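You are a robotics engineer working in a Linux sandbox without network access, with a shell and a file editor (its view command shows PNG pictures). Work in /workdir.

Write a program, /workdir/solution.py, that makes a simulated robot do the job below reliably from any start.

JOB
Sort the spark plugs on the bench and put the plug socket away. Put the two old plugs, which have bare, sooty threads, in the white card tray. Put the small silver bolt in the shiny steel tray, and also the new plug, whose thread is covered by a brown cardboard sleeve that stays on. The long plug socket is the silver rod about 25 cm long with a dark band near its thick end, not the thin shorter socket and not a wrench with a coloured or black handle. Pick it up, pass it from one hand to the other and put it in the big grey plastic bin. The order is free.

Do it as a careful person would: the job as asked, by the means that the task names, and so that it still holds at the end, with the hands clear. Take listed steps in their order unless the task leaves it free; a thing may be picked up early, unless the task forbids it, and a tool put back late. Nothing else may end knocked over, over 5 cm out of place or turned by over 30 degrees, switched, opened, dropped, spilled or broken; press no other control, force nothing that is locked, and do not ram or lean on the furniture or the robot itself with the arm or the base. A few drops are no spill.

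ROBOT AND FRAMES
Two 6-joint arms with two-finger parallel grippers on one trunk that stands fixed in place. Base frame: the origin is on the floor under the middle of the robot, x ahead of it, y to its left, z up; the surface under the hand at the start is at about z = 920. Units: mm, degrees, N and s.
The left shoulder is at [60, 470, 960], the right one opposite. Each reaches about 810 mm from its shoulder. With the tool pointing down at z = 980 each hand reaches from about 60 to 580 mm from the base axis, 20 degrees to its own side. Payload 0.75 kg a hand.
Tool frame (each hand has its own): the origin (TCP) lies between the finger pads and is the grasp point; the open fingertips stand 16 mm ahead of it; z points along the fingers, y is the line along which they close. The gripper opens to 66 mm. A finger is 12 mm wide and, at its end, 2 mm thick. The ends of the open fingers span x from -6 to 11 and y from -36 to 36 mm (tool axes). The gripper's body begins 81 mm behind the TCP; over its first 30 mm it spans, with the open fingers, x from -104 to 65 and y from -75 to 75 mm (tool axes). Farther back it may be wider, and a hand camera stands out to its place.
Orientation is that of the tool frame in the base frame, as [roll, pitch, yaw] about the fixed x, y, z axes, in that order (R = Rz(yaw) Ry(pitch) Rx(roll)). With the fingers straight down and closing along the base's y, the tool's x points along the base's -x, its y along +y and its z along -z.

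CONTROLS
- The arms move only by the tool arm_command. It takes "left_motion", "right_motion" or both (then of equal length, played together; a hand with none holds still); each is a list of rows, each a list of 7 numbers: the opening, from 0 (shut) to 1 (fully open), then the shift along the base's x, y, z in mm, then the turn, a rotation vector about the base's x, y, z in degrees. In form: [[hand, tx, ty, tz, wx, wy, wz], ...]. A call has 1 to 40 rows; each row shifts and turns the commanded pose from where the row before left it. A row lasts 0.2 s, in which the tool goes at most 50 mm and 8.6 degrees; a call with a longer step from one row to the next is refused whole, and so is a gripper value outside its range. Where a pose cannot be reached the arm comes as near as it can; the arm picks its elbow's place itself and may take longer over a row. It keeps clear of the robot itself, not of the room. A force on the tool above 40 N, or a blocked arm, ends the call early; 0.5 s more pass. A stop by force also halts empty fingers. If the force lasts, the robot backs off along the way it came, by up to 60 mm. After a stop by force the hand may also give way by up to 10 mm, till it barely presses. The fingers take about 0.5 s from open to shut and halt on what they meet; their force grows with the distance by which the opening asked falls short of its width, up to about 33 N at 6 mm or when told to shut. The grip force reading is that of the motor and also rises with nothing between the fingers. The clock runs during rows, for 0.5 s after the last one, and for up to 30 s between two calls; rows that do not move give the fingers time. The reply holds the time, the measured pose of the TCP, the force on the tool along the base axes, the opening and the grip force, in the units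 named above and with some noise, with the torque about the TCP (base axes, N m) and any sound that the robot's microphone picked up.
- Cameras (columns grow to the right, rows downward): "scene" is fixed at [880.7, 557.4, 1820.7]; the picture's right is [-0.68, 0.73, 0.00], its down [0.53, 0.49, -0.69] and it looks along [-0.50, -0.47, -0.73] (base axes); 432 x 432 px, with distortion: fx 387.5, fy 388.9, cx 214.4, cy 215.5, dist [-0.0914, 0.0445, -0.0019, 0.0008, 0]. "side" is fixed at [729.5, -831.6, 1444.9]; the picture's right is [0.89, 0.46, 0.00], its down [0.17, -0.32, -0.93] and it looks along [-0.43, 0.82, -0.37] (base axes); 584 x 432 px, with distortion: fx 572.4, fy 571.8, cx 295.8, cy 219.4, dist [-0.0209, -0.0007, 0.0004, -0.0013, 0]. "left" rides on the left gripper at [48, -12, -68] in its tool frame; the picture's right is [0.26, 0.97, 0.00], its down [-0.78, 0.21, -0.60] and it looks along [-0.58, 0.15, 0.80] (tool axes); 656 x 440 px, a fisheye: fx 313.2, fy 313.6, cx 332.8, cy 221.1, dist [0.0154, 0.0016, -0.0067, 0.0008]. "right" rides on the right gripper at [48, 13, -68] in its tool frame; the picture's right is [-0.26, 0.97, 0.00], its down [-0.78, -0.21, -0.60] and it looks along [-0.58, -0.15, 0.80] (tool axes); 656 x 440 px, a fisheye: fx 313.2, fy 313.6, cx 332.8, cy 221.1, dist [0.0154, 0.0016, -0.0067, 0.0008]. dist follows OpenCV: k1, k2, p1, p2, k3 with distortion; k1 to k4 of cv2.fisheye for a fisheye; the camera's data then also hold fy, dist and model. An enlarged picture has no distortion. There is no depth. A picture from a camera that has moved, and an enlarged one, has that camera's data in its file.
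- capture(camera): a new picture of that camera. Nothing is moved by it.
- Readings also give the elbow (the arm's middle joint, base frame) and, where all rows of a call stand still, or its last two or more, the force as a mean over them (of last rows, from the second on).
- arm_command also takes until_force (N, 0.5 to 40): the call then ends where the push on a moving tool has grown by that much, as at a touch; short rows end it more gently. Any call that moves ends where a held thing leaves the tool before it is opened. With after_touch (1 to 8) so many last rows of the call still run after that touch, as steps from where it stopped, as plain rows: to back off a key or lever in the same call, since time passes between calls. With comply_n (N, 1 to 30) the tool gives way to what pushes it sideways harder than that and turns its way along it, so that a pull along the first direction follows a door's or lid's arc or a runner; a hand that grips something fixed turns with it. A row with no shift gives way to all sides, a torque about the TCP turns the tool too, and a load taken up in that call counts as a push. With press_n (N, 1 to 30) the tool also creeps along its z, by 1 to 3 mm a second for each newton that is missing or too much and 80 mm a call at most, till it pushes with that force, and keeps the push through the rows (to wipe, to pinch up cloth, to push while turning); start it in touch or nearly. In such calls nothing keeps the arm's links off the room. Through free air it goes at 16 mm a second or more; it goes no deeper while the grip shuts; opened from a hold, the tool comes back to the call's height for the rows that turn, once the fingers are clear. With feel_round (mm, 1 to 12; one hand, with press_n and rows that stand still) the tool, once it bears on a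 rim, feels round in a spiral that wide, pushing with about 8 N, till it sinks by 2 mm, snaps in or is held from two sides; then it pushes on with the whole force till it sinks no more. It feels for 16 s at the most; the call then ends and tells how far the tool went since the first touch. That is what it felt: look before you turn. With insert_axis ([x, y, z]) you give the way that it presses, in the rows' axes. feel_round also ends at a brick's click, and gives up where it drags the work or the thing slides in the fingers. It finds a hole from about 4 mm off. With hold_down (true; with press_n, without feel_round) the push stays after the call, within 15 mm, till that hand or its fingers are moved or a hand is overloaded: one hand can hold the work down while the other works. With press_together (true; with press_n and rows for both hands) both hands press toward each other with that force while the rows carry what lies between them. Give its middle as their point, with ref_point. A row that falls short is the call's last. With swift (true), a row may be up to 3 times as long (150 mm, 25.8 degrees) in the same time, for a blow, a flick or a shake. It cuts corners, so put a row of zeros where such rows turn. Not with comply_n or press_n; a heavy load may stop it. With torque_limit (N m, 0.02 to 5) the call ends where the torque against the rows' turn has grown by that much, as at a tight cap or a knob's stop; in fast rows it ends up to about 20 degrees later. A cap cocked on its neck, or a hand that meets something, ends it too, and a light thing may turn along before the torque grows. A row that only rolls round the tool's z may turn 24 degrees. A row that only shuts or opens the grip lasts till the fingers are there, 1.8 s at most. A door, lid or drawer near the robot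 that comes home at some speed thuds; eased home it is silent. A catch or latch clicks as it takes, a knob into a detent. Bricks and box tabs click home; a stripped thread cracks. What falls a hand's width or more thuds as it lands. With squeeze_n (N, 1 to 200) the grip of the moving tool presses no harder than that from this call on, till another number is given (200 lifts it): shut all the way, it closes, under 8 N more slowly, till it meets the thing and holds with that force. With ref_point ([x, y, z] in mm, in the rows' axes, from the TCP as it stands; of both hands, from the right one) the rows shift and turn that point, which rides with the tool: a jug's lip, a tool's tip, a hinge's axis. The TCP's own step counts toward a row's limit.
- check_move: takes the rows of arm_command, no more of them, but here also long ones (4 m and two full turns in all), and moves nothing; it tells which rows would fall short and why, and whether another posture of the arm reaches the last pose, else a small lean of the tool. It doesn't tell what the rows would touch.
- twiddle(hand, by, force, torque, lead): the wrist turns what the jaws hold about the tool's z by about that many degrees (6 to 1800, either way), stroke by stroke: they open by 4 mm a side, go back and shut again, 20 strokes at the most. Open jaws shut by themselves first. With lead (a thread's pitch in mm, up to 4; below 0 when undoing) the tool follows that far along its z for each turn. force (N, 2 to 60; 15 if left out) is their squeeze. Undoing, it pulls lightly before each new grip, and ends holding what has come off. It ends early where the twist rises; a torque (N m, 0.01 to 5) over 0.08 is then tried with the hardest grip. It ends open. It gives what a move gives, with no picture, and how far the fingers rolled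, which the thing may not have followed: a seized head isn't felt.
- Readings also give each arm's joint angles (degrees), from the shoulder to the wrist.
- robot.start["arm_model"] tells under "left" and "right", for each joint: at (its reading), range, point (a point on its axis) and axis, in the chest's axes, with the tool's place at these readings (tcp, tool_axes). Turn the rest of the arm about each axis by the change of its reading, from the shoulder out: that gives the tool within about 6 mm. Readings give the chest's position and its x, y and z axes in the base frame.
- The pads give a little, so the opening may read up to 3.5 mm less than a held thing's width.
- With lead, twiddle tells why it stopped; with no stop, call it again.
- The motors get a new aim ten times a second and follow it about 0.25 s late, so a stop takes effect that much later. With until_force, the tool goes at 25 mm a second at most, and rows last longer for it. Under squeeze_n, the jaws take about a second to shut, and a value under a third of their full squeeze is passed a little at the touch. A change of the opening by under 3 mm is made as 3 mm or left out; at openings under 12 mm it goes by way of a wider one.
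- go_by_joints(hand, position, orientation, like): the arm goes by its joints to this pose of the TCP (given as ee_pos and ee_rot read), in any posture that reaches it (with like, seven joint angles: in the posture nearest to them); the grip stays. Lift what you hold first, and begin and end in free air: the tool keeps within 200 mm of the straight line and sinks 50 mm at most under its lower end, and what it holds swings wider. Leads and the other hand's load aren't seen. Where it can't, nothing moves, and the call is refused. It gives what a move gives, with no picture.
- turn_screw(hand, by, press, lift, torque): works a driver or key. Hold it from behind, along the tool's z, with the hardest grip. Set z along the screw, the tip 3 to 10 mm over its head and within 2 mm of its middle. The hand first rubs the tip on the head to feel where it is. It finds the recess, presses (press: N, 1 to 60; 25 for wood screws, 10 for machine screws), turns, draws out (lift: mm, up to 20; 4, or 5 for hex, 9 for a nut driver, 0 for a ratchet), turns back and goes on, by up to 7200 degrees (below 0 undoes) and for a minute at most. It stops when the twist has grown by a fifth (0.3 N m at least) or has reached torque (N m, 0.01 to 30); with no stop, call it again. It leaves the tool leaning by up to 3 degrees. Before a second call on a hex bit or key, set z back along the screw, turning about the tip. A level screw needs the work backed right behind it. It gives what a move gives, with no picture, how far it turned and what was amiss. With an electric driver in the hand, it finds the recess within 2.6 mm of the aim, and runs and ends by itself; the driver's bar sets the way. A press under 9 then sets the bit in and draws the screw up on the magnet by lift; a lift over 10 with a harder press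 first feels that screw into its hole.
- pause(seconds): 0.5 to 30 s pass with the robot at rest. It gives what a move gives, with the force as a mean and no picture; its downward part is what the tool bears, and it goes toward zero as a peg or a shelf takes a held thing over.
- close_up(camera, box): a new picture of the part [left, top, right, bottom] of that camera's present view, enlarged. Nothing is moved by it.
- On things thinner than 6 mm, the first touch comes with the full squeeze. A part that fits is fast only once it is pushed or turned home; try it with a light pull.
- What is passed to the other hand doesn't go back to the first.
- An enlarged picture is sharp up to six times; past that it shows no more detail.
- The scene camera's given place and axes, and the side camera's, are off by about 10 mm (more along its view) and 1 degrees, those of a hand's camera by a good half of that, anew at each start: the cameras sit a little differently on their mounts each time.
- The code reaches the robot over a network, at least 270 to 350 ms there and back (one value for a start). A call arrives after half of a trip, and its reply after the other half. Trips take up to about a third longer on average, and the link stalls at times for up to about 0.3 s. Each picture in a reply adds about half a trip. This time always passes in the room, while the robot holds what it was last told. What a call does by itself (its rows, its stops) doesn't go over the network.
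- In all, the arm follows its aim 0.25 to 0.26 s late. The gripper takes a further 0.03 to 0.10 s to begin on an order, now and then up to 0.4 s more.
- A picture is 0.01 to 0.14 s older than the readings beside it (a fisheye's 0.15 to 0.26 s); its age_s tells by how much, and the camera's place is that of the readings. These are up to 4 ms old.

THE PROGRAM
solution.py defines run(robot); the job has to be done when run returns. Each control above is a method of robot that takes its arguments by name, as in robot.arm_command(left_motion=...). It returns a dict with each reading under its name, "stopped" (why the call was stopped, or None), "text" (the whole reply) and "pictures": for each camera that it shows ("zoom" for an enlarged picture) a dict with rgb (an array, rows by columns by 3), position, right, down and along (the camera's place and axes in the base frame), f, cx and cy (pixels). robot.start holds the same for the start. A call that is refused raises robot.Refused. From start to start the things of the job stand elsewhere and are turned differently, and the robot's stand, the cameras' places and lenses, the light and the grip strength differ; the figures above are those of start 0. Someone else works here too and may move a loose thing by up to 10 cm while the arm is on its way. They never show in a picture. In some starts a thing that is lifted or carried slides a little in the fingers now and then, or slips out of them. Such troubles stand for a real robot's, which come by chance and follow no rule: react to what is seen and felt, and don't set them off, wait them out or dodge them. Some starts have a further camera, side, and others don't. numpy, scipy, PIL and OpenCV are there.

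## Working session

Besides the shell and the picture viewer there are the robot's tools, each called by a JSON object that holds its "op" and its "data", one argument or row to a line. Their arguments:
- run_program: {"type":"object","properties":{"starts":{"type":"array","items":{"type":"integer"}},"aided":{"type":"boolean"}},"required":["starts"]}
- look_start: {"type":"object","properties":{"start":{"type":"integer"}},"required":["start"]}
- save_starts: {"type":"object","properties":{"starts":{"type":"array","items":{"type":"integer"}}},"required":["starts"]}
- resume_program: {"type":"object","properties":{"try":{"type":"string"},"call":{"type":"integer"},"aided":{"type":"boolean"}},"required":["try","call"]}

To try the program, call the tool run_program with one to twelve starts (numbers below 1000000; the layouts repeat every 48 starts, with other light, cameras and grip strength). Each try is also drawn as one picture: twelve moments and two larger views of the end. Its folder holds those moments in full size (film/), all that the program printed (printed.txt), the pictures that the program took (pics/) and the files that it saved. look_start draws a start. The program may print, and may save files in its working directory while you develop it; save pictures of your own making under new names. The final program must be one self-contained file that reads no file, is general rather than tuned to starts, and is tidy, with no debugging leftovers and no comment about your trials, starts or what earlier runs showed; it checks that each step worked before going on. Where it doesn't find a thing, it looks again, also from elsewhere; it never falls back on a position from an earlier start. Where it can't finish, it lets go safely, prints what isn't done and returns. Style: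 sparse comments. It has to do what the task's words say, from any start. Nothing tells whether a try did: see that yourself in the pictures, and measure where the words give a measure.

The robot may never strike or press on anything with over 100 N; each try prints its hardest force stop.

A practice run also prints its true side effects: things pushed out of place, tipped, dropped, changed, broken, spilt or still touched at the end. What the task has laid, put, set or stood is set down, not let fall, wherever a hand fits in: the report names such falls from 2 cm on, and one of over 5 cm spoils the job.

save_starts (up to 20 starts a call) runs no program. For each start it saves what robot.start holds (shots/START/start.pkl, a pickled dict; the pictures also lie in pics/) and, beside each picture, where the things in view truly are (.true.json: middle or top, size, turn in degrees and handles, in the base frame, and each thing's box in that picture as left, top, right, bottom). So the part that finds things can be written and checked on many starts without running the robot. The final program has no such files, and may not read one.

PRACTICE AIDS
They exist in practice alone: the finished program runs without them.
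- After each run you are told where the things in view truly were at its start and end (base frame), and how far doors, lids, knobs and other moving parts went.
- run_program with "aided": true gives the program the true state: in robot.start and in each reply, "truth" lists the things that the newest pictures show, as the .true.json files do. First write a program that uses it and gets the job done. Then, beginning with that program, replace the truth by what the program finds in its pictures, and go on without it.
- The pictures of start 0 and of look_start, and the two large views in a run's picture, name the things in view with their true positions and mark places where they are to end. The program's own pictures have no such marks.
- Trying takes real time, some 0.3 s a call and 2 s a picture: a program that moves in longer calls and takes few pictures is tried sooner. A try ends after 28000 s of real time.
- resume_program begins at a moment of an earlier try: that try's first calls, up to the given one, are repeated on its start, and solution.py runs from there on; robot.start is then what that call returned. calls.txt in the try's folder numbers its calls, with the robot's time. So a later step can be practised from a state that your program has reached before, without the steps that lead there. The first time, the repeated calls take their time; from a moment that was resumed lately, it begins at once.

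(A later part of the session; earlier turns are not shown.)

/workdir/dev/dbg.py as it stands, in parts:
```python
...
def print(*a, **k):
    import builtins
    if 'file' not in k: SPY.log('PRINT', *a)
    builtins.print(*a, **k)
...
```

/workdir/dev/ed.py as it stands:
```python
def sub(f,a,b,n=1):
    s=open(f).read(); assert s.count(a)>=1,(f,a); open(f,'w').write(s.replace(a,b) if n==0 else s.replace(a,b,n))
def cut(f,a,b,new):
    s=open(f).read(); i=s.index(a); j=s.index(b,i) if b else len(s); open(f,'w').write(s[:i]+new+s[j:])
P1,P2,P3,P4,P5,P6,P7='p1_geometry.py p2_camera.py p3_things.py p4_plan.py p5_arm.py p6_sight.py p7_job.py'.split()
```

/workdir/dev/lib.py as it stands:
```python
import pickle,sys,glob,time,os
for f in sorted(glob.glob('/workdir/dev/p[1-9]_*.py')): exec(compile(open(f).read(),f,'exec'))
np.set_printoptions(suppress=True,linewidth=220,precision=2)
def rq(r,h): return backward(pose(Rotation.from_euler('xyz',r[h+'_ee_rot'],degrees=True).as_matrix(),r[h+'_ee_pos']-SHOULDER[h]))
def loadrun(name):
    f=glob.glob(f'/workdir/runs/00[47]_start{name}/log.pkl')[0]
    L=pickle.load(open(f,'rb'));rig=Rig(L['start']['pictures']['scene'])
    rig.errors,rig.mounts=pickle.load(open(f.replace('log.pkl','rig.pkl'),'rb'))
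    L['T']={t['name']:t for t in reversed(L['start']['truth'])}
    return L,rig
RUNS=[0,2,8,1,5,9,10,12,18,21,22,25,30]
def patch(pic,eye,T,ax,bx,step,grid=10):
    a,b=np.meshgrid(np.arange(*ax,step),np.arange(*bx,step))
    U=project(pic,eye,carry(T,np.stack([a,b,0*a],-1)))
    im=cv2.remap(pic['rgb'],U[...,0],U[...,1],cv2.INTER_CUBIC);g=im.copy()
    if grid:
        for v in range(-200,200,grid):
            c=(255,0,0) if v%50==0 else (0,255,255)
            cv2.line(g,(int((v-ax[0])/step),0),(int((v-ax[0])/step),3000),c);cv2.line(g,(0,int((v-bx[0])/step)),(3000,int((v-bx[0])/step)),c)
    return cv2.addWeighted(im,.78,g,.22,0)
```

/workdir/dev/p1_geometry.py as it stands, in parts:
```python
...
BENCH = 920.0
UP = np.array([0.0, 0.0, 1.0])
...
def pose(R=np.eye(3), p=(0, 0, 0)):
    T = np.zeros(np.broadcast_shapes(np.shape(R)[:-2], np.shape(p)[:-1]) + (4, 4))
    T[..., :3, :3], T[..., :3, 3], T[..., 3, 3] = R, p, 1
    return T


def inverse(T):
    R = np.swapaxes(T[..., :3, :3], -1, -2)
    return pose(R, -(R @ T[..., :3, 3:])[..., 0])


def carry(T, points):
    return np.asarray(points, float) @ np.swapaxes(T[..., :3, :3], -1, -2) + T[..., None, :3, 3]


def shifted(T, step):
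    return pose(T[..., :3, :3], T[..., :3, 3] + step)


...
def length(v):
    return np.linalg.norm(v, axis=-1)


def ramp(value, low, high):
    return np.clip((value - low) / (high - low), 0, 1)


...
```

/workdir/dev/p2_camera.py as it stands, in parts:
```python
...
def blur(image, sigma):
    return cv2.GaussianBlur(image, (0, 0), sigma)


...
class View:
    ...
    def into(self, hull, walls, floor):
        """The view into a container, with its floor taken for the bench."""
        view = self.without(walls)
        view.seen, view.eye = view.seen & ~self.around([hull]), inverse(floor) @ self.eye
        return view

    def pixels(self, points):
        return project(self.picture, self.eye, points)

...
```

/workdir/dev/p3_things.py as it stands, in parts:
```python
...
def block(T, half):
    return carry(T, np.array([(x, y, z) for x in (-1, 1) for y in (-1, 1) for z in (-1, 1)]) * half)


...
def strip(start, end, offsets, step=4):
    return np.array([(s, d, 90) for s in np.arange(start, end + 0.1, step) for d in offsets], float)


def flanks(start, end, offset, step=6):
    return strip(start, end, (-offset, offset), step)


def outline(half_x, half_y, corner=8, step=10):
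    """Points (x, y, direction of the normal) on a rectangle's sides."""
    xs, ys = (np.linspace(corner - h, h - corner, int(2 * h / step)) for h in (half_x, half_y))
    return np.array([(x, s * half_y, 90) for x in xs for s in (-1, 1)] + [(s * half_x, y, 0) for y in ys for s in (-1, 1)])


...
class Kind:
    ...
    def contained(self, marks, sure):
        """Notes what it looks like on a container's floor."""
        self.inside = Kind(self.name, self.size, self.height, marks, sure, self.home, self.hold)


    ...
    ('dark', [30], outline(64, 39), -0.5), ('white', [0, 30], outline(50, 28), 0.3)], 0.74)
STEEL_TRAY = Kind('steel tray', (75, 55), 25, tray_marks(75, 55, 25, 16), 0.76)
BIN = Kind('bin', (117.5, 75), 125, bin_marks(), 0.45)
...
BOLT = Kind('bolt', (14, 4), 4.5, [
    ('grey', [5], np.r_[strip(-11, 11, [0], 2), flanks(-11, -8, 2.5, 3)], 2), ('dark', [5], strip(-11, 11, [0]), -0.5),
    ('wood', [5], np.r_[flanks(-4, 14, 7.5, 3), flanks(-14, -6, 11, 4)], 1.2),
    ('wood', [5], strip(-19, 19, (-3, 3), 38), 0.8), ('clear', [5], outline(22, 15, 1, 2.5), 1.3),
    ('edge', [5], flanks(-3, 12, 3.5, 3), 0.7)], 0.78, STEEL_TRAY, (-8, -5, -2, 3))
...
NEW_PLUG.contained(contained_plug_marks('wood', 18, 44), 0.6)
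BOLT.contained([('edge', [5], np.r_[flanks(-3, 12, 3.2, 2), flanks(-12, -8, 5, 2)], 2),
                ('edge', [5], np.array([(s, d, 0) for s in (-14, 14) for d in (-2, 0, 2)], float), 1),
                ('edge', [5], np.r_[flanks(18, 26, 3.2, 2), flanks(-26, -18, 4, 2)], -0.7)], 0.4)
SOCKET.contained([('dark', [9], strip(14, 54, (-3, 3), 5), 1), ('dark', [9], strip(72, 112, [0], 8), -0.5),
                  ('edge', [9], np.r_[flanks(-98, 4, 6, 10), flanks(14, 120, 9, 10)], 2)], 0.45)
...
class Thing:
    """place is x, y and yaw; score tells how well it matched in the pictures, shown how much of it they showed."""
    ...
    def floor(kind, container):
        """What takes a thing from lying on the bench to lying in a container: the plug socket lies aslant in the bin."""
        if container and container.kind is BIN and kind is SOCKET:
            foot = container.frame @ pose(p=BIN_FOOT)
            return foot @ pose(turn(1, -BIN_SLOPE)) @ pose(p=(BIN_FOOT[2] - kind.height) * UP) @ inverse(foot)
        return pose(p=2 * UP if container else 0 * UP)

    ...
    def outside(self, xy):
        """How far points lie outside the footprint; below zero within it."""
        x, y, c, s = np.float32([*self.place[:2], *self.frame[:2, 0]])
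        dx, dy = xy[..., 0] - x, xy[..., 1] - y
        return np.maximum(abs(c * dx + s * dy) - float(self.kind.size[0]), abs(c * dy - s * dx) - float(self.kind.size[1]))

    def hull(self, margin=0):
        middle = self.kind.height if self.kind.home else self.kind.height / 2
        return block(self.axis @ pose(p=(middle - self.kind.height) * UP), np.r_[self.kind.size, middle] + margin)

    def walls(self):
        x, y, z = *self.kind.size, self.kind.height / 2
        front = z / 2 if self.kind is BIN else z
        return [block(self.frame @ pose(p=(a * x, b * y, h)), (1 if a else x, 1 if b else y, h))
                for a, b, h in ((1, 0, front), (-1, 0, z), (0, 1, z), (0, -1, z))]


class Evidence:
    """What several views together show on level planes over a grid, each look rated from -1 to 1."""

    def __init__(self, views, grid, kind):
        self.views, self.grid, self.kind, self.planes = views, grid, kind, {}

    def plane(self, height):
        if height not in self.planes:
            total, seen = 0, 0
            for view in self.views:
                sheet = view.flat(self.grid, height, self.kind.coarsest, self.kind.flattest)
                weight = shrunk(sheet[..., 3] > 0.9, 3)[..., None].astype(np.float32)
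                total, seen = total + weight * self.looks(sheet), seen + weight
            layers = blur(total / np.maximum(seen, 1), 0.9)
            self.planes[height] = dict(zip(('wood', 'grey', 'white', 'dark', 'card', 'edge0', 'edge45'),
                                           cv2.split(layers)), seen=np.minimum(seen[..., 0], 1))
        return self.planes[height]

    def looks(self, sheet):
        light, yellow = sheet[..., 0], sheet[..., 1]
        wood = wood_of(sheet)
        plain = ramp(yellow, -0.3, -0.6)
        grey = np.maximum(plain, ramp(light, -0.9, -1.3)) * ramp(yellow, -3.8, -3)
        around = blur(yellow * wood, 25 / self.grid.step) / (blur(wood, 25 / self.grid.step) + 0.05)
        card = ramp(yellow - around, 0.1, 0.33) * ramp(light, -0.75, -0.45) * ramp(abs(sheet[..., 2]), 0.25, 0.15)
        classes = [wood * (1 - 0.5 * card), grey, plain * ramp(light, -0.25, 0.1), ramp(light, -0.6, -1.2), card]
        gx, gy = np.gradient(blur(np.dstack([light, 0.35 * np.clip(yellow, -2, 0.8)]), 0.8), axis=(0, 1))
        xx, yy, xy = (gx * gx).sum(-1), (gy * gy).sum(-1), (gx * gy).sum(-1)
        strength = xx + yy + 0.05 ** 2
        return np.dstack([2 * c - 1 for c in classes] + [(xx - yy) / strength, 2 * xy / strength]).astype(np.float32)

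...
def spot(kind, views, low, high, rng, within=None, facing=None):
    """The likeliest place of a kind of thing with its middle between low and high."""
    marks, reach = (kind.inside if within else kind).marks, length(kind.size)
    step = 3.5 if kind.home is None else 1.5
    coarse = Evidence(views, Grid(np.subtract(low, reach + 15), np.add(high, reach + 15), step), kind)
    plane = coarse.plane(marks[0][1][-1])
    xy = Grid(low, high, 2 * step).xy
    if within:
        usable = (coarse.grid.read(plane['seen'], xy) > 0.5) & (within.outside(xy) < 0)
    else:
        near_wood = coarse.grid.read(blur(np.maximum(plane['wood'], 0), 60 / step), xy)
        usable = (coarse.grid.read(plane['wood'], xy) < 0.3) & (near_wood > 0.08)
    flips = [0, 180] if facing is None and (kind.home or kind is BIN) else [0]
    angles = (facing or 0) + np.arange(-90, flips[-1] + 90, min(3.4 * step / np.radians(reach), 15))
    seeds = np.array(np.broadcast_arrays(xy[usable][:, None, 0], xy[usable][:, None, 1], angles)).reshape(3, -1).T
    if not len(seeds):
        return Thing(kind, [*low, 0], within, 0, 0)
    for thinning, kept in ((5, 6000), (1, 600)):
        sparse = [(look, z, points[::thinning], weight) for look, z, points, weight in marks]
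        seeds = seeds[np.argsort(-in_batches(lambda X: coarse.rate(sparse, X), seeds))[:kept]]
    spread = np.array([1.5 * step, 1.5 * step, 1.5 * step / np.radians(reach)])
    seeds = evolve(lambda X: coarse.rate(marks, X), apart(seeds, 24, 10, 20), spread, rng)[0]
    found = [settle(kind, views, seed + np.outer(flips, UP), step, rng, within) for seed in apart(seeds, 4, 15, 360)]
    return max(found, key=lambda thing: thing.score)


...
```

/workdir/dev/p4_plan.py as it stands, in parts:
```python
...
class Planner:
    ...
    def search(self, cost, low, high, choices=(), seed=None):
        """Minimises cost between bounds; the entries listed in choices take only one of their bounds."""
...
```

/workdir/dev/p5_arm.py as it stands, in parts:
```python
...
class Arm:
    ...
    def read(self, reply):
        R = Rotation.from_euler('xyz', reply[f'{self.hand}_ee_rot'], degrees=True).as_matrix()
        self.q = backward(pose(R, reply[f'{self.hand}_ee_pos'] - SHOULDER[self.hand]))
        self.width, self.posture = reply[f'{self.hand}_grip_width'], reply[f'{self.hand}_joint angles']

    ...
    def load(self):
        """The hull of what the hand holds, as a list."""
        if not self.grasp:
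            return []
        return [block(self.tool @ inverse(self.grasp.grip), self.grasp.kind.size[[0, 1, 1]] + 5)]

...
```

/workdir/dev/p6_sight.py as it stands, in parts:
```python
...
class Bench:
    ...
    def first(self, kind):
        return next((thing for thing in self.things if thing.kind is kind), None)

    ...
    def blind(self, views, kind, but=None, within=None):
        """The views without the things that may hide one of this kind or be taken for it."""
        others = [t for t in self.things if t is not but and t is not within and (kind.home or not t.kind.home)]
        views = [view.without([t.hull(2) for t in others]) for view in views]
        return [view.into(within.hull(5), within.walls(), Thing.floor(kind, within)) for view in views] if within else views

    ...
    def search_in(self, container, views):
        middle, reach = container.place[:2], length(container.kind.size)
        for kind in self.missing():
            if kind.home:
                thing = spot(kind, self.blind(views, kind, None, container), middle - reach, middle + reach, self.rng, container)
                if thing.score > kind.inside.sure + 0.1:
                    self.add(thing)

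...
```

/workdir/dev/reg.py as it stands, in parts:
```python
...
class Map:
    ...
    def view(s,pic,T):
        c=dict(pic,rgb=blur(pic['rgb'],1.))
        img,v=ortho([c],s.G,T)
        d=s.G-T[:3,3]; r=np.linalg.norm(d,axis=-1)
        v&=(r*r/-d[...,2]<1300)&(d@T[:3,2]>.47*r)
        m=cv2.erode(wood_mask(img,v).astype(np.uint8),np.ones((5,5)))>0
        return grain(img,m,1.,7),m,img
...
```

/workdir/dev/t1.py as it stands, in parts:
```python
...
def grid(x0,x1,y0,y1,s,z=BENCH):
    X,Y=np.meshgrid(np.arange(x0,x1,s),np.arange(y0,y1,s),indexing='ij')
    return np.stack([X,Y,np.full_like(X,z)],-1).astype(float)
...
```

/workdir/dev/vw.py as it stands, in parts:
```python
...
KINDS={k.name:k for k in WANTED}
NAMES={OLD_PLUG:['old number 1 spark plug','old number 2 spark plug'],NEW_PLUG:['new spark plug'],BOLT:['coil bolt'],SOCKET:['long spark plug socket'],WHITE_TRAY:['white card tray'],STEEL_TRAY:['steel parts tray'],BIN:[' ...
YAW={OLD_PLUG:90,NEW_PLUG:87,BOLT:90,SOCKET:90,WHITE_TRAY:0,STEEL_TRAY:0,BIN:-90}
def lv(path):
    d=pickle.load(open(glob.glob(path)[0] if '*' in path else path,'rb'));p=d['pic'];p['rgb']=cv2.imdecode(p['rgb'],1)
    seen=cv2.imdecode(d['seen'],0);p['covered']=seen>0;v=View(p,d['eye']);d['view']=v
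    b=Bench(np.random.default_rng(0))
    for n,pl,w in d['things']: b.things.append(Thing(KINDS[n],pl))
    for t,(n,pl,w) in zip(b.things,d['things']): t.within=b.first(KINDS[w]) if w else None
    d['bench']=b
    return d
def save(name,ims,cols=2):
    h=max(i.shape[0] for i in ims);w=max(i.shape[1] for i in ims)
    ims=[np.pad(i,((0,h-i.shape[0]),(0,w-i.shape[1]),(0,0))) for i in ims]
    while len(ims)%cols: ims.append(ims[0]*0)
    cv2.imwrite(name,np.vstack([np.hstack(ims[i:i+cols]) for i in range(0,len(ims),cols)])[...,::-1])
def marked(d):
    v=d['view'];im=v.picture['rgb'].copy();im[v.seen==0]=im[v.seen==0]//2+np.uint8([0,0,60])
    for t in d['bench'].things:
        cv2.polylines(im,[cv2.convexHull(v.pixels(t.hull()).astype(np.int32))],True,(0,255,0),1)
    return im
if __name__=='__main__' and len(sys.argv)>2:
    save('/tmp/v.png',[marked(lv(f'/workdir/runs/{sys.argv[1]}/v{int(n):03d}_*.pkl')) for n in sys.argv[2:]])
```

```bash
cd /workdir/dev; cat > bt.py <<'EOF'
exec(open('vw.py').read().split("if __name__")[0])
import re
def cases():
    out=[]
    for f in sorted(glob.glob('/workdir/runs/0[12][0-9]_start*/v*_*.pkl')):
        if int(f.split('/')[3][:3])<14 or 'over' in f: continue
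        d=pickle.load(open(f,'rb'));T=d['T']
        if 'steel parts tray' not in T or 'coil bolt' not in T: continue
        tray=Thing(STEEL_TRAY,[*T['steel parts tray']['centre'][:2],T['steel parts tray']['yaw']])
        if not any(n=='steel tray' for n,_,_ in d['things']): continue
        b=np.array(T['coil bolt']['centre']);inside=tray.outside(b[:2])<0 and b[2]<935
        if any(a[2] and a[2][0]=='bolt' for a in d['arms'].values()): continue
        e=d['eye'][:3,3];r=length(e[:2]-tray.place[:2])
        if d['tag']!='scene' and r<0.9*(e[2]-BENCH) and e[2]-BENCH<300: out.append((f,bool(inside)))
    return out
if __name__=='__main__':
    C=cases();pickle.dump(C,open('/tmp/boltcases.pkl','wb'));print(len(C),sum(c[1] for c in C))
    ims=[];seen=collections.Counter()
    for f,ins in C:
        run=f.split('/')[3]
        if not ins or seen[run]>=1: continue
        seen[run]+=1;d=lv(f);tray=d['bench'].first(STEEL_TRAY)
        im=patch(d['view'].picture,d['view'].eye,shifted(tray.frame,6*UP),(-80,80),(-60,60),0.55,0).copy()
        b=carry(inverse(tray.frame),[d['T']['coil bolt']['centre']])[0]
        cv2.circle(im,(int((b[0]+80)/.55),int((b[1]+60)/.55)),36,(255,0,0),1);cv2.putText(im,run[:3]+run[9:]+os.path.basename(f)[:5],(2,12),0,.4,(0,255,0))
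        ims.append(im)
    print(len(ims));save('/tmp/v.png',ims[-20:],5)
EOF
python3 bt.py
```

```text
175 108
26
```

View /tmp/v.png

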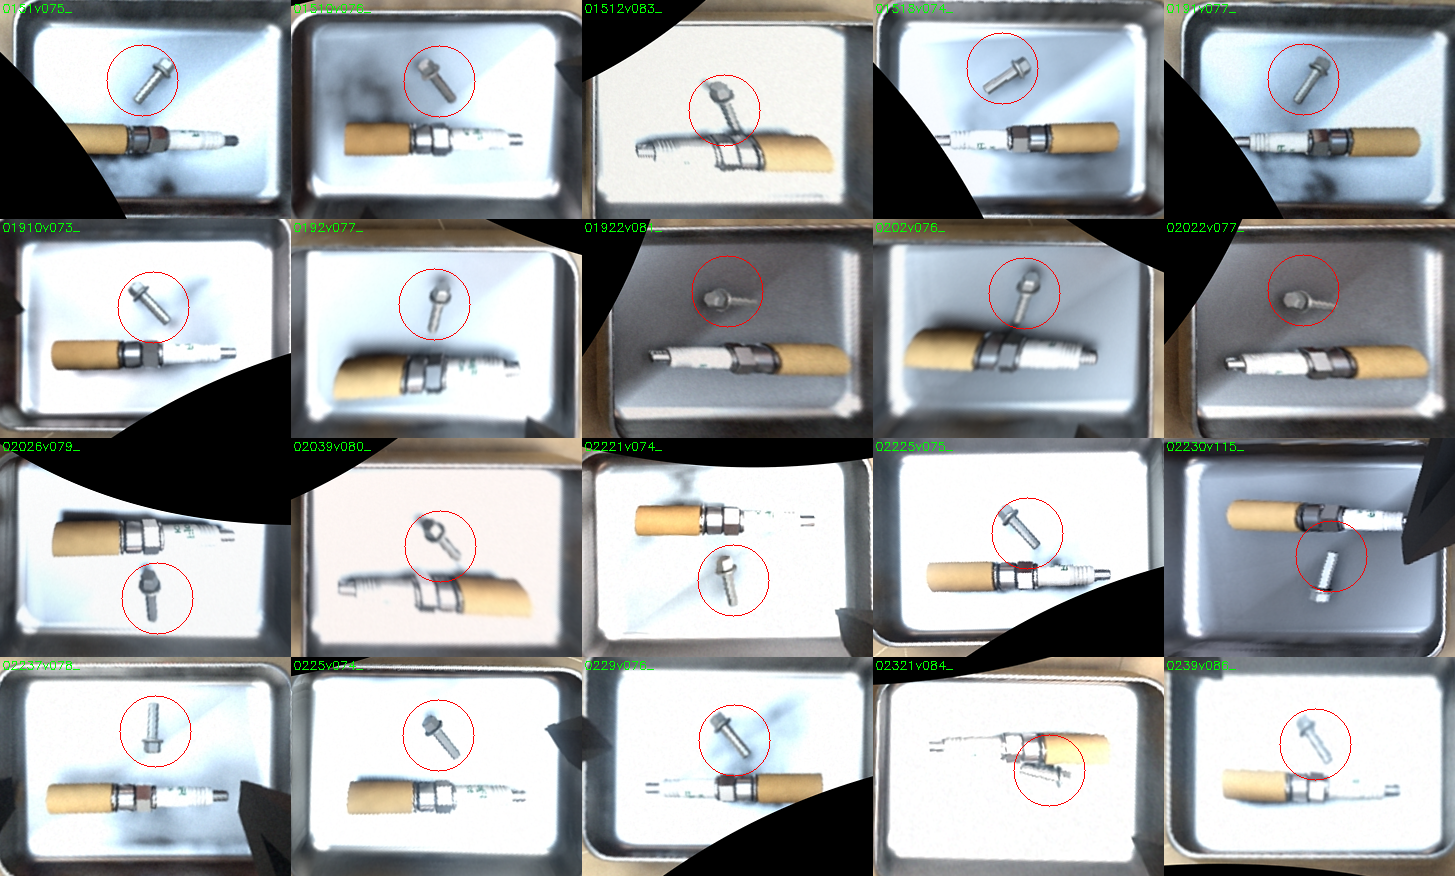

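```bash
cd /workdir/dev; cat > e.py <<'EOF'
exec(open('ed.py').read())
sub(P3,"'card', 'edge0', 'edge45'),","'card', 'busy', 'edge0', 'edge45'),")
sub(P3,'''        return np.dstack([2 * c - 1 for c in classes] +''','''        classes.append(ramp(blur(np.sqrt(xx + yy), 1.2 / self.grid.step) / self.grid.step, 0.012, 0.04))
        return np.dstack([2 * c - 1 for c in classes] +''')
EOF
python3 e.py; cat > bt2.py <<'EOF'
exec(open('vw.py').read().split("if __name__")[0])
C=pickle.load(open('/tmp/boltcases.pkl','rb'))
z=[5]
V={'old':BOLT.inside.marks,
 'a':[('busy',z,np.r_[strip(-12,12,(-2,2),3),flanks(-12,-6,5,3)],2),('busy',z,outline(22,13,3,3),-1.5),('edge',z,flanks(-3,12,3.2,2),1)],
 'b':[('busy',z,np.r_[strip(-12,12,(-2,2),3),flanks(-12,-6,5,3)],2),('busy',z,np.r_[flanks(1,16,9.5,3),flanks(-14,-4,13,3)],-1),('busy',z,np.r_[strip(-22,22,(-4,0,4),44)],-1),('edge',z,flanks(-3,12,3.2,2),1),('busy',z,flanks(-12,-7,6,2),0.5)],
}
if len(sys.argv)>1: V={k:V[k] for k in sys.argv[1:]}
R={k:[] for k in V}
for f,ins in C[::1]:
    d=lv(f);b=d['bench'];tray=b.first(STEEL_TRAY);b.things=[t for t in b.things if t.kind is not BOLT]
    views=b.blind([d['view']],BOLT,None,tray);m=tray.place[:2];r=length(tray.kind.size)
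    c=np.array(d['T']['coil bolt']['centre']);vis=ins and views[0].seen[tuple(np.clip(d['view'].pixels(c)[::-1].astype(int),0,[439,655]))]>0
    for k,marks in V.items():
        BOLT.inside.marks=marks;t=spot(BOLT,views,m-r,m+r,np.random.default_rng(0),tray)
        R[k].append((ins,vis,t.score,length(t.place[:2]-c[:2]),t.shown,f))
for k,r in R.items():
    hit=sorted(x[2] for x in r if x[0] and x[3]<12);wrong=sorted(x[2] for x in r if not(x[0] and x[3]<12))
    print(k,'visible',sum(x[1] for x in r),'hits',len(hit),np.percentile(hit,[0,5,10,25,50,90]).round(2),'wrong top',np.round(wrong[-12:],2))
pickle.dump(R,open('/tmp/boltres.pkl','wb'))
EOF
export OMP_NUM_THREADS=1 OPENBLAS_NUM_THREADS=1; (python3 bt2.py old a > /tmp/a.txt 2>&1 &); time python3 bt2.py b; sleep 45; cat /tmp/a.txt
```

```text
b visible 92 hits 61 [0.63 0.73 0.75 0.82 0.85 0.9 ] wrong top [0.76 0.76 0.77 0.78 0.78 0.78 0.78 0.78 0.79 0.79 0.86 0.87]
old visible 92 hits 49 [0.21 0.28 0.36 0.41 0.45 0.54] wrong top [0.45 0.45 0.45 0.45 0.46 0.48 0.5  0.5  0.51 0.52 0.53 0.55]
a visible 92 hits 57 [0.67 0.73 0.76 0.82 0.86 0.91] wrong top [0.8  0.8  0.81 0.81 0.81 0.81 0.81 0.82 0.82 0.83 0.83 0.85]
real	0m23.653s
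user	0m23.032s
sys	0m0.175s
```

```bash
cd /workdir/dev; cat >> bt2.py <<'EOF'
ims=[]
for x in sorted([x for x in R[k] if not(x[0] and x[3]<12)],key=lambda x:-x[2])[:15]:
    d=lv(x[5]);b=d['bench'];tray=b.first(STEEL_TRAY);b.things=[t for t in b.things if t.kind is not BOLT]
    views=b.blind([d['view']],BOLT,None,tray);m=tray.place[:2];t=spot(BOLT,views,m-r0,m+r0,np.random.default_rng(0),tray)
    p=dict(d['view'].picture);p['rgb']=p['rgb'].copy();p['rgb'][views[0].seen==0]=p['rgb'][views[0].seen==0]//2+np.uint8([0,0,60])
    im=patch(p,d['view'].eye,shifted(tray.frame,6*UP),(-80,80),(-60,60),0.55,0).copy()
    P=(carry(inverse(tray.frame),carry(t.frame,[[-14,0,0],[14,0,0]]))[:,:2]+[80,60])/.55
    cv2.line(im,*[tuple(map(int,u)) for u in P],(255,0,0),2);cv2.putText(im,'%.2f %d %s'%(x[2],x[0],x[5][14:31]),(2,12),0,.4,(0,255,0));ims.append(im)
save('/tmp/v.png',ims,5)
EOF
sed -i 's/^z=\[5\]/z=[5];r0=length(STEEL_TRAY.size)/' bt2.py; export OMP_NUM_THREADS=1 OPENBLAS_NUM_THREADS=1; python3 bt2.py b
```

```text
b visible 92 hits 61 [0.63 0.73 0.75 0.82 0.85 0.9 ] wrong top [0.76 0.76 0.77 0.78 0.78 0.78 0.78 0.78 0.79 0.79 0.86 0.87]
```

View /tmp/v.png

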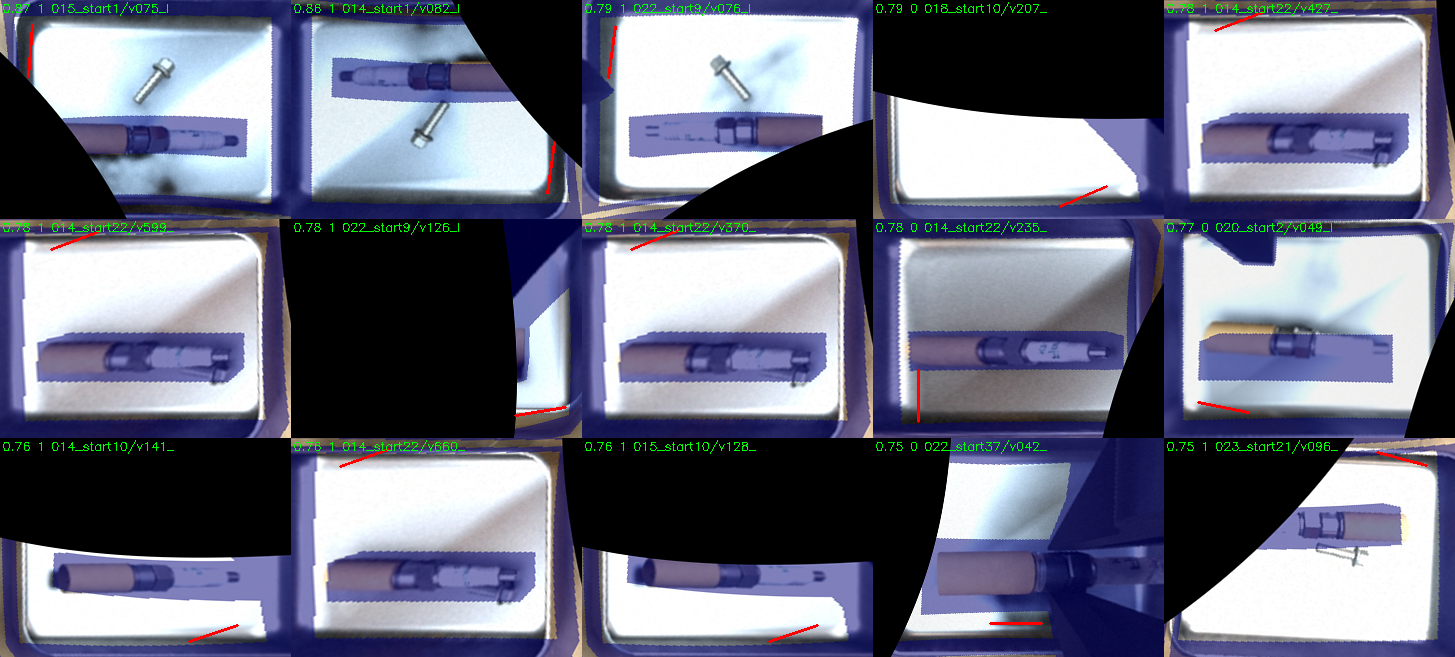

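```bash
cd /workdir/dev; cat > e.py <<'EOF'
exec(open('ed.py').read())
cut(P3,'    def walls(self):','class Evidence','''    def walls(self, skirt):
        """Convex pieces that cover a container's walls and a strip of its floor along them."""
        x, y, z = *self.kind.size, self.kind.height / 2
        front = z / 2 if self.kind is BIN else z
        return [np.concatenate([block(self.frame @ pose(p=(a * x, b * y, half)), (thick if a else x, thick if b else y, half))
                                for thick, half in ((1, h), (skirt, 2))])
                for a, b, h in ((1, 0, front), (-1, 0, z), (0, 1, z), (0, -1, z))]


''')
sub(P6,'''        return [view.into(within.hull(5), within.walls(), Thing.floor(kind, within)) for view in views] if within else views''',
'''        if not within:
            return views
        walls = within.walls(13 if kind is BOLT else 1)
        return [view.into(within.hull(5), walls, Thing.floor(kind, within)) for view in views]''')
EOF
python3 e.py; export OMP_NUM_THREADS=1 OPENBLAS_NUM_THREADS=1; python3 bt2.py b
```

```text
b visible 92 hits 69 [0.45 0.63 0.71 0.79 0.84 0.9 ] wrong top [0.66 0.68 0.7  0.7  0.7  0.71 0.71 0.72 0.72 0.72 0.76 0.83]
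```

View /tmp/v.png

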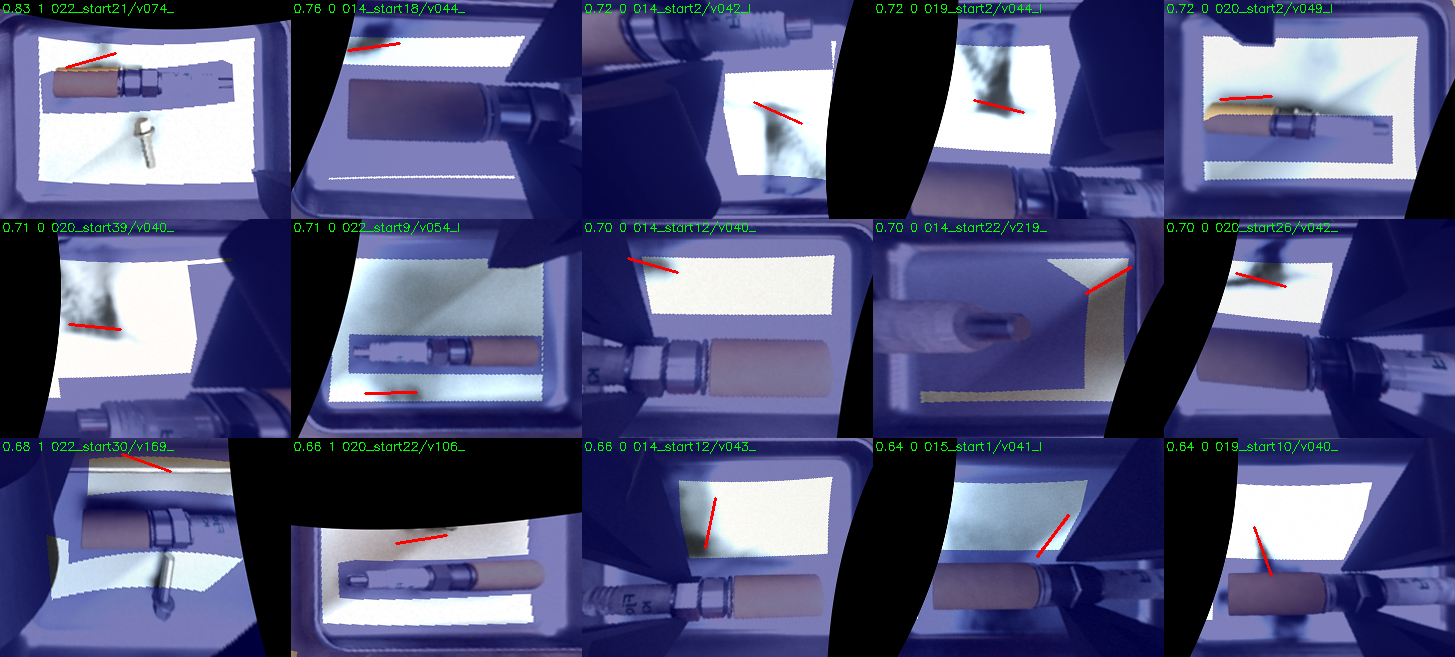

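```bash
cd /workdir/dev; cat > e.py <<'EOF'
exec(open('ed.py').read())
cut(P3,"BOLT.contained(","SOCKET.contained(",'''BOLT.contained([('busy', [5], np.r_[strip(-12, 12, (-2, 2), 3), flanks(-12, -6, 5, 3), flanks(-12, -7, 6, 2)], 2.5),
                ('busy', [5], np.r_[flanks(1, 16, 9.5, 3), flanks(-14, -4, 13, 3)], -1),
                ('busy', [5], strip(-22, 22, (-4, 0, 4), 44), -1), ('edge', [5], flanks(-3, 12, 3.2, 2), 1)], 0.66)
''')
sub(P6,"if thing.score > kind.inside.sure + 0.1:","if thing.score > kind.inside.sure + 0.1 and thing.shown > 0.8:")
EOF
python3 e.py; export OMP_NUM_THREADS=1 OPENBLAS_NUM_THREADS=1; python3 bt2.py old; python3 - <<'EOF'
import pickle,numpy as np
r=pickle.load(open('/tmp/boltres.pkl','rb'))['old']
for sh in (0.8,0.9):
  print(sh,'hits',sum(x[0] and x[3]<12 and x[2]>.76 and x[4]>sh for x in r),'false',[(round(x[2],2),round(x[4],2)) for x in r if not(x[0] and x[3]<12) and x[2]>.7 and x[4]>sh])
EOF
grep -n 'bolt' /workdir/runs/023_start21/log.txt | grep -v MISSING | sed -n '6,14p' | cut -c1-250
```

```text
old visible 92 hits 69 [0.45 0.63 0.71 0.79 0.84 0.9 ] wrong top [0.66 0.68 0.7  0.7  0.7  0.71 0.71 0.72 0.72 0.72 0.76 0.83]
0.8 hits 50 false [(np.float64(0.72), np.float32(1.0)), (np.float64(0.72), np.float32(1.0)), (np.float64(0.72), np.float32(0.82)), (np.float64(0.7), np.float32(0.87)), (np.float64(0.71), np.float32(0.91))]
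0.9 hits 19 false [(np.float64(0.72), np.float32(1.0)), (np.float64(0.72), np.float32(1.0)), (np.float64(0.71), np.float32(0.91))]
343:#307 623s search_in ['plug socket[ 282. -234.   -2.] err[-76.  -1.] 0.79', 'bolt[ 451. -232.  188.] err[-103. -588.] 0.54'] 
345:#307 623s PRINT Setback: the bolt is out of reach.
346:#320 633s search bin 0.69[1 1] white 0.85[-1 1] steel 0.92[-1 -1] old p 0.87[-1 2] old p 0.84[-1 2] plug  0.79[-76  2] bolt 0.54[-103 -591] 
348:#320 633s PRINT Setback: the bolt is out of reach.
349:#332 644s search bin 0.69[1 1] white 0.85[-1 1] steel 0.92[-1 -1] old p 0.87[-1 2] old p 0.84[-1 2] plug  0.79[-76  2] bolt 0.54[-103 -591] 
389:#381 748s PRINT Setback: the bolt is out of reach.
390:#393 750s search bin 0.69[1 1] white 0.85[-1 1] steel 0.92[-1 -1] plug  0.79[-76  2] bolt 0.54[-103 -591] 
392:#393 750s PRINT Setback: the bolt is out of reach.
393:#405 760s search bin 0.69[1 1] white 0.85[-1 1] steel 0.92[-1 -1] plug  0.79[-76  2] bolt 0.54[-103 -591] 
```

```bash
cd /workdir/dev; sed -n '325,346p' /workdir/runs/023_start21/log.txt | cut -c1-200; python3 - <<'EOF'
import sys;sys.argv=['x']
exec(open('vw.py').read().split("if __name__")[0])
d=lv('/workdir/runs/023_start21/v307_*.pkl');print(d['T']['long spark plug socket'],d['T']['parts bin'])
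e=lv('/workdir/runs/023_start21/v320_*.pkl');im=marked(e);u=e['view'].pixels(np.array(d['T']['parts bin']['centre'],float)).astype(int)
save('/tmp/v.png',[marked(d),im[max(u[1]-220,0):u[1]+220,max(u[0]-300,0):u[0]+300]])
EOF
```

```text
#299 595s search bin 0.69[0 0] white 0.85[-1 1] steel 0.92[-1 -1] old p 0.87[-1 2] old p 0.84[-1 2] MISSING plug socket MISSING bolt (4.4s)
#299 595s face_bin bin[ 400. -234.  183.] err[0. 0.] true yaw -177.0 
#301 608s from_hand right fit 0.66 2.4mm 0.4deg  
#301 608s look_at [ 352. -234.] 1 
#301 608s search bin 0.69[1 2] white 0.85[-1 1] steel 0.92[-1 -1] old p 0.87[-1 2] old p 0.84[-1 2] MISSING plug socket MISSING bolt (1.1s)
#301 608s search_in ['plug socket[ 282. -234.   -2.] err[-76.  -1.] 0.79'] 
#301 608s face_bin bin[ 401. -232.  185.] err[1. 2.] true yaw -177.0 
#303 614s from_hand right fit 0.67 1.6mm 0.5deg  
#303 614s look_at [ 390. -500.] 1 
#303 614s search bin 0.69[1 2] white 0.85[-1 1] steel 0.92[-1 -1] old p 0.87[-1 2] old p 0.84[-1 2] plug  0.79[-76 -1] MISSING bolt 
#303 614s face_bin bin[ 401. -232.  185.] err[1. 2.] true yaw -177.0 
#305 618s from_hand right fit 0.86 3.3mm 0.7deg  
#305 618s look_at [ 560. -500.] 1 
#305 618s search bin 0.69[1 2] white 0.85[-1 1] steel 0.92[-1 -1] old p 0.87[-1 2] old p 0.84[-1 2] plug  0.79[-76 -1] MISSING bolt 
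#305 618s face_bin bin[ 401. -232.  185.] err[1. 2.] true yaw -177.0 
#307 623s from_hand right fit 0.00 0.1mm 0.0deg  
#307 623s look_at [ 390. -300.] 1 
#307 623s search bin 0.69[1 2] white 0.85[-1 1] steel 0.92[-1 -1] old p 0.87[-1 2] old p 0.84[-1 2] plug  0.79[-76 -1] MISSING bolt 
#307 623s search_in ['plug socket[ 282. -234.   -2.] err[-76.  -1.] 0.79', 'bolt[ 451. -232.  188.] err[-103. -588.] 0.54'] 
#307 623s face_bin bin[ 401. -232.  185.] err[1. 2.] true yaw -177.0 
#307 623s PRINT Setback: the bolt is out of reach.
#320 633s search bin 0.69[1 1] white 0.85[-1 1] steel 0.92[-1 -1] old p 0.87[-1 2] old p 0.84[-1 2] plug  0.79[-76  2] bolt 0.54[-103 -591] 
{'name': 'long spark plug socket', 'centre': [358.0, -233.0, 973.0], 'size': [20.0, 19.0, 250.0], 'yaw': 3.0, 'tilt': 110, 'foot_top_z': [921.0, 1025.0]} {'name': 'parts bin', 'centre': [400.0, -234.0, 982.0], 'size': [150.0, 235.0, 125.0], 'yaw': -87.0, 'tilt': 0, 'foot_top_z': [920.0, 1045.0], 'handles': [[286.0, -241.0, 985.0]]}
```

View /tmp/v.png

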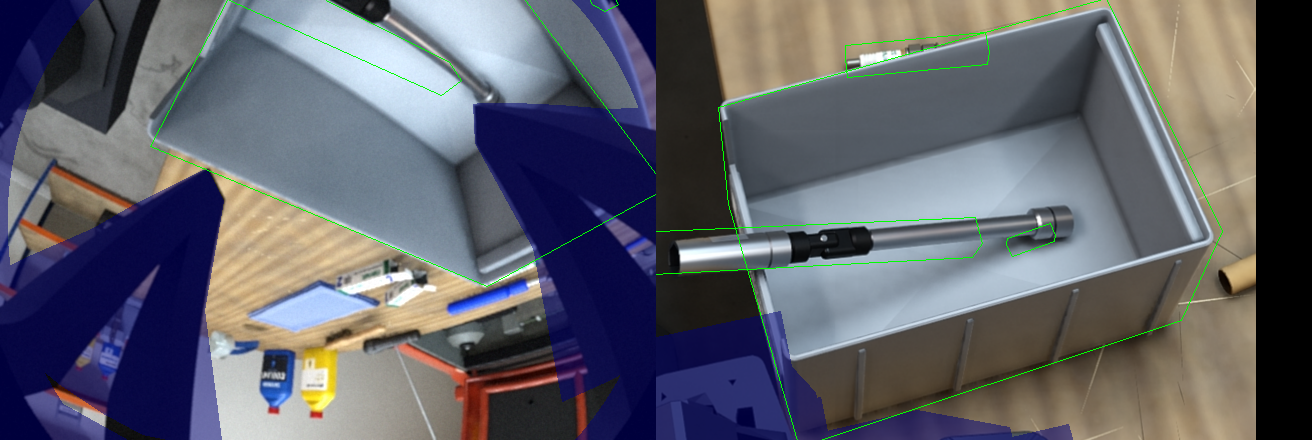

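```bash
cd /workdir/dev; cat > e.py <<'EOF'
exec(open('ed.py').read())
sub(P3,"(within.outside(xy) < 0)","(within.outside(xy) < -0.3 * kind.size[0])")
EOF
python3 e.py; grep -v 'from_hand\|face_bin\|look_at\|locate\|heights' /workdir/runs/023_start9/log.txt | sed 's/search bin.*plug  /search .. plug /; s/search bin.*MISSING plug/search MISSING plug/' | awk '{n=substr($1,2)+0; if(n>=215) print}' | cut -c1-170 | uniq -f2 | head -70
```

```text
#215 444s grip right 0 pad [ 399.9  121.4 1039.4]
#216 446s grip left 50 pad [ 447.3  101.1 1049.1]
#220 455s check_hold right w 14.4 held err[-5. -4.  4.] slope 90/88 
#221 464s   truth moved parts bin [405.0, -138.0, 982.0] [321.0, -238.0, 982.0] 65.0 tilt 0 hands [248.5, 471.1, 1199.0] [443.1, -94.7, 1055.2]
#223 470s grip right 30 pad [ 478.5 -158.6 1075.6]
#224 472s !! ['heard: thud'] elbows 90.3 54.4
#224 472s grip right 0 pad [ 479.1 -158.1 1084. ]
#225 473s FORCED DROP plug socket
#225 473s PRINT Setback: forced drop.
#226 476s grip right 22 pad [ 479.1 -158.3 1085.5]
#238 481s search .. plug 0.72[ 1 -0] MISSING old plug MISSING bolt (4.9s)
#240 495s search .. plug 0.72[ 1 -0] MISSING old plug MISSING bolt 
#240 495s search_in [] 
#243 505s search .. plug 0.72[ 1 -0] MISSING old plug MISSING bolt 
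#246 512s search .. plug 0.72[ 1 -0] MISSING old plug MISSING bolt (1.1s)
#248 517s search .. plug 0.72[ 1 -0] MISSING old plug MISSING bolt 
#257 536s search .. plug 0.72[ 1 -0] MISSING old plug MISSING bolt (1.0s)
#257 536s search_in ['old plug[535. 167. -34.] err[5. 5.] 0.76'] 
#261 546s search .. plug 0.72[ 1 -0] old p 0.76[5 5] MISSING bolt 
#261 546s search_in ['new plug[525. 367. -86.] err[ 2. -3.] 1.00'] 
#264 554s search .. plug 0.72[ 1 -0] old p 0.76[5 5] MISSING bolt 
#264 554s search_in [] 
#266 558s search .. plug 0.72[3 2] old p 0.76[5 5] MISSING bolt 
#272 572s search .. plug 0.72[1 2] old p 0.76[3 4] MISSING bolt 
#274 576s search_in ['new plug[523. 367. -86.] err[ 0. -3.] 1.00'] 
#276 580s search .. plug 0.72[1 2] old p 0.76[5 7] MISSING bolt 
#279 588s search .. plug 0.72[2 2] old p 0.76[5 7] MISSING bolt 
#286 604s search_in [] 
#290 613s search .. plug 0.72[2 2] old p 0.76[6 5] MISSING bolt 
#290 613s search_in ['old plug[536. 167. -34.] err[6. 5.] 0.76'] 
#292 617s search .. plug 0.72[2 2] old p 0.76[6 6] MISSING bolt 
#292 617s search_in ['new plug[524. 367. -87.] err[ 1. -3.] 1.00'] 
#299 630s approach left old plug cost 3.3 [ -3. -25.   0.   4.  -1.  18.  -5.  14.  11.   1.] miss [ 0.4 -0.9  0.5] (1.4s)
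#301 634s touch_down 1.0 
#301 634s grip left 0 pad [388.5  85.8 923.7]
#303 637s !! ['stopped in row 3 (left hand): the held thing left the tool; the commanded pose is now the measured one'] elbows 67.5 90.3
#303 637s PRINT Setback: the left arm was stopped (stopped in row 3 (left hand): the held thing left the tool; the commanded pose is now the measured one).
#304 640s grip left 22 pad [390.2  85.7 948.6]
#308 645s reset left [ -1.4  -0.6 -10.6] was [ -1.1  -0.1 -11.6] time: 644.9 left_ee_pos: [367.2, 67.1, 1027.1] left_ee_rot: 
#319 650s search .. plug 0.72[0 0] old p 0.76[6 4] old p 0.82[1 1] MISSING bolt (1.8s)
#321 661s search .. plug 0.72[ 1 -0] old p 0.76[4 5] old p 0.82[3 1] MISSING bolt 
#329 681s search_in ['old plug[534. 167. -34.] err[4. 5.] 0.76'] 
#331 687s search .. plug 0.72[ 1 -0] old p 0.76[4 5] old p 0.82[3 1] MISSING bolt 
#331 687s search_in ['new plug[525. 367. -87.] err[ 2. -3.] 1.00'] 
#334 695s search .. plug 0.72[ 1 -0] old p 0.76[4 5] old p 0.82[3 1] MISSING bolt 
#334 695s search_in [] 
#336 699s search .. plug 0.72[3 1] old p 0.76[4 5] old p 0.82[3 1] MISSING bolt 
#341 711s search_in ['new plug[525. 367. -87.] err[ 2. -3.] 1.00'] 
#343 715s search .. plug 0.72[3 1] old p 0.76[5 7] old p 0.82[3 1] MISSING bolt 
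#346 723s search .. plug 0.72[2 2] old p 0.76[5 7] old p 0.82[3 1] MISSING bolt 
#352 737s search_in [] 
#355 745s search .. plug 0.72[2 2] old p 0.76[5 6] old p 0.82[3 1] MISSING bolt 
#355 745s search_in ['old plug[535. 168. -34.] err[5. 6.] 0.76'] 
#357 748s search .. plug 0.72[2 2] old p 0.76[5 7] old p 0.82[3 1] MISSING bolt 
#357 748s search_in ['new plug[525. 367. -86.] err[ 2. -3.] 1.00'] 
#366 768s approach right plug socket cost 8.1 [-13. -30.   0.  35.   0.   1. 180.   0.   1.  -1.   9.] miss [ 1.  -1.6 -1.2] (1.4s)
#368 771s touch_down 6.1 
#368 771s grip right 23 pad [520.7  46.5 933.3]
#369 773s grip right 0 pad [521.1  44.9 929.9]
#372 777s check_hold right w 11.2 held err[-2.  0. -1.] slope 90/89 
#377 794s approach right bin cost 0.1 [  0.  -0. 180.  -0.   1.  -1.   7.] miss [-0.2 -1.6 -1.3] (2.0s)
#377 794s check_hold right w 11.2 held err[-1. -1. -7.] slope 90/82 
#379 798s grip right 22 pad [ 350.7 -249.9  973.7]
#382 804s grip right 66 pad [ 379.1 -260.  1084.7]
#395 831s approach left old plug cost 3.1 [  -2.   -9.  180.   -4.    1.   20. -181.  -16.    9.    2.] miss [ 0.9  0.4 -0.3] (1.3s)
#397 836s touch_down 0.6 
#397 836s grip left 0 pad [384.8  87.7 922. ]
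#399 838s check_hold left w 14.7 held err[-4. -2.  0.] slope 90/92 
#403 848s approach left white tray cost 2.8 [  -5.   20. -183.  -16.    6.    4.] miss [-0.2  0.1  1.7] (1.4s)
#403 848s check_hold left w 14.7 held err[ 0. -3. -0.] slope 96/86 
```

```bash
cd /workdir/runs; ls 022_start30 | grep -v '^v[0-9]'; python3 - <<'EOF'
import glob,re,numpy as np
for f in sorted(glob.glob('/workdir/runs/0[12][0-9]_start*/log.txt')):
    L=open(f).read().split('\n')
    for i,l in enumerate(L):
        m=re.search(r'truth moved (.*?) \[(.*?)\] \[(.*?)\]',l)
        if m:
            a,b=[np.array(eval(m.group(k))) for k in (2,3)]
            if 35<np.linalg.norm((a-b)[:2])<105 and abs(a[2]-b[2])<4 and int(f[14:17])>=15: print(f[14:25],l[:175].replace('.0',''))
EOF
```

```text
calls.txt
film
film.png
force.txt
lag.txt
log.txt
pics
printed.txt
solution.py
018_start10 #225 382s   truth moved steel parts tray [541, 349, 932] [521, 286, 932] 1 tilt 0 hands [420.6, 503.4, 965.4] [244.9, -469.1, 1192.4]
023_start21 #132 255s   truth moved white card tray [533, 61, 935] [548, 139, 935] 31 tilt 0 hands [449.6, 8, 986.4] [246.7, -472.7, 1200.6]
```

```bash
cd /workdir/runs; grep -h 'forget' 01[5-9]*/log.txt 02*/log.txt | cut -c1-100 | sort -k4 | head -20; grep -h 'locate bin' 02[0-2]*/log.txt | cut -c1-110 | head -30
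```

```text
#30 52s forget bolt[420. 234.  25.] err[ 5. -0.] 
#196 398s forget old plug[697. 419. 115.] err[167. 257.] 
#160 319s locate bin[ 553. -220.  180.] err[3. 0.] 0.64 shown 0.97 moved 0 
#169 336s locate bin[ 553. -220.  180.] err[3. 0.] 0.59 shown 0.99 moved 0 
#131 260s locate bin[ 512. -252.   86.] err[5. 6.] 0.68 shown 0.56 moved 0 
#134 266s locate bin[ 512. -252.   87.] err[5. 6.] 0.75 shown 1.00 moved 0 
#144 285s locate bin[ 513. -252.   87.] err[7. 7.] 0.68 shown 0.63 moved 1 
#137 259s locate bin[ 507. -218.   -3.] err[1. 5.] 0.63 shown 0.63 moved 0 
#147 277s locate bin[ 506. -217.   -3.] err[1. 6.] 0.63 shown 0.74 moved 1 
#153 329s locate bin[ 517. -281.    3.] err[-5.  1.] 0.74 shown 0.86 moved 0 
#163 345s locate bin[ 517. -281.    3.] err[-5.  1.] 0.69 shown 0.92 moved 1 
#146 273s locate bin[ 400. -233.  183.] err[0. 1.] 0.68 shown 0.83 moved 2 (1.0s)
#158 292s locate bin[ 398. -234.  183.] err[-2.  0.] 0.66 shown 0.95 moved 2 (1.0s)
#158 340s locate bin[ 406. -136.  375.] err[-1. -4.] 0.77 shown 0.61 moved 0 (1.0s)
#168 358s locate bin[ 406. -136.  376.] err[-1. -4.] 0.69 shown 0.61 moved 0 (1.1s)
#191 381s locate bin[ 396. -596.  290.] err[11.  2.] 0.71 shown 0.77 moved 1 (1.0s)
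#200 397s locate bin[ 396. -597.  289.] err[11.  1.] 0.66 shown 0.67 moved 0 
#157 326s locate bin[ 420. -210.   -0.] err[-3. -3.] 0.72 shown 0.70 moved 1 
#166 342s locate bin[ 420. -210.    2.] err[-3. -3.] 0.58 shown 0.98 moved 0 
#152 287s locate bin[ 344. -139.  -34.] err[-2. -1.] 0.39 shown 0.43 moved 0 
#155 293s locate bin[ 345. -139.  -35.] err[-1. -1.] 0.66 shown 0.75 moved 1 (1.1s)
#165 313s locate bin[ 345. -139.  -35.] err[-1. -1.] 0.44 shown 0.52 moved 1 
#148 282s locate bin[ 404. -139.  -19.] err[-1. -1.] 0.39 shown 0.39 moved 1 
#151 288s locate bin[ 402. -139.  -20.] err[-3. -1.] 0.66 shown 0.74 moved 2 (1.1s)
#161 307s locate bin[ 403. -137.  -21.] err[-2.  1.] 0.46 shown 0.55 moved 2 
```

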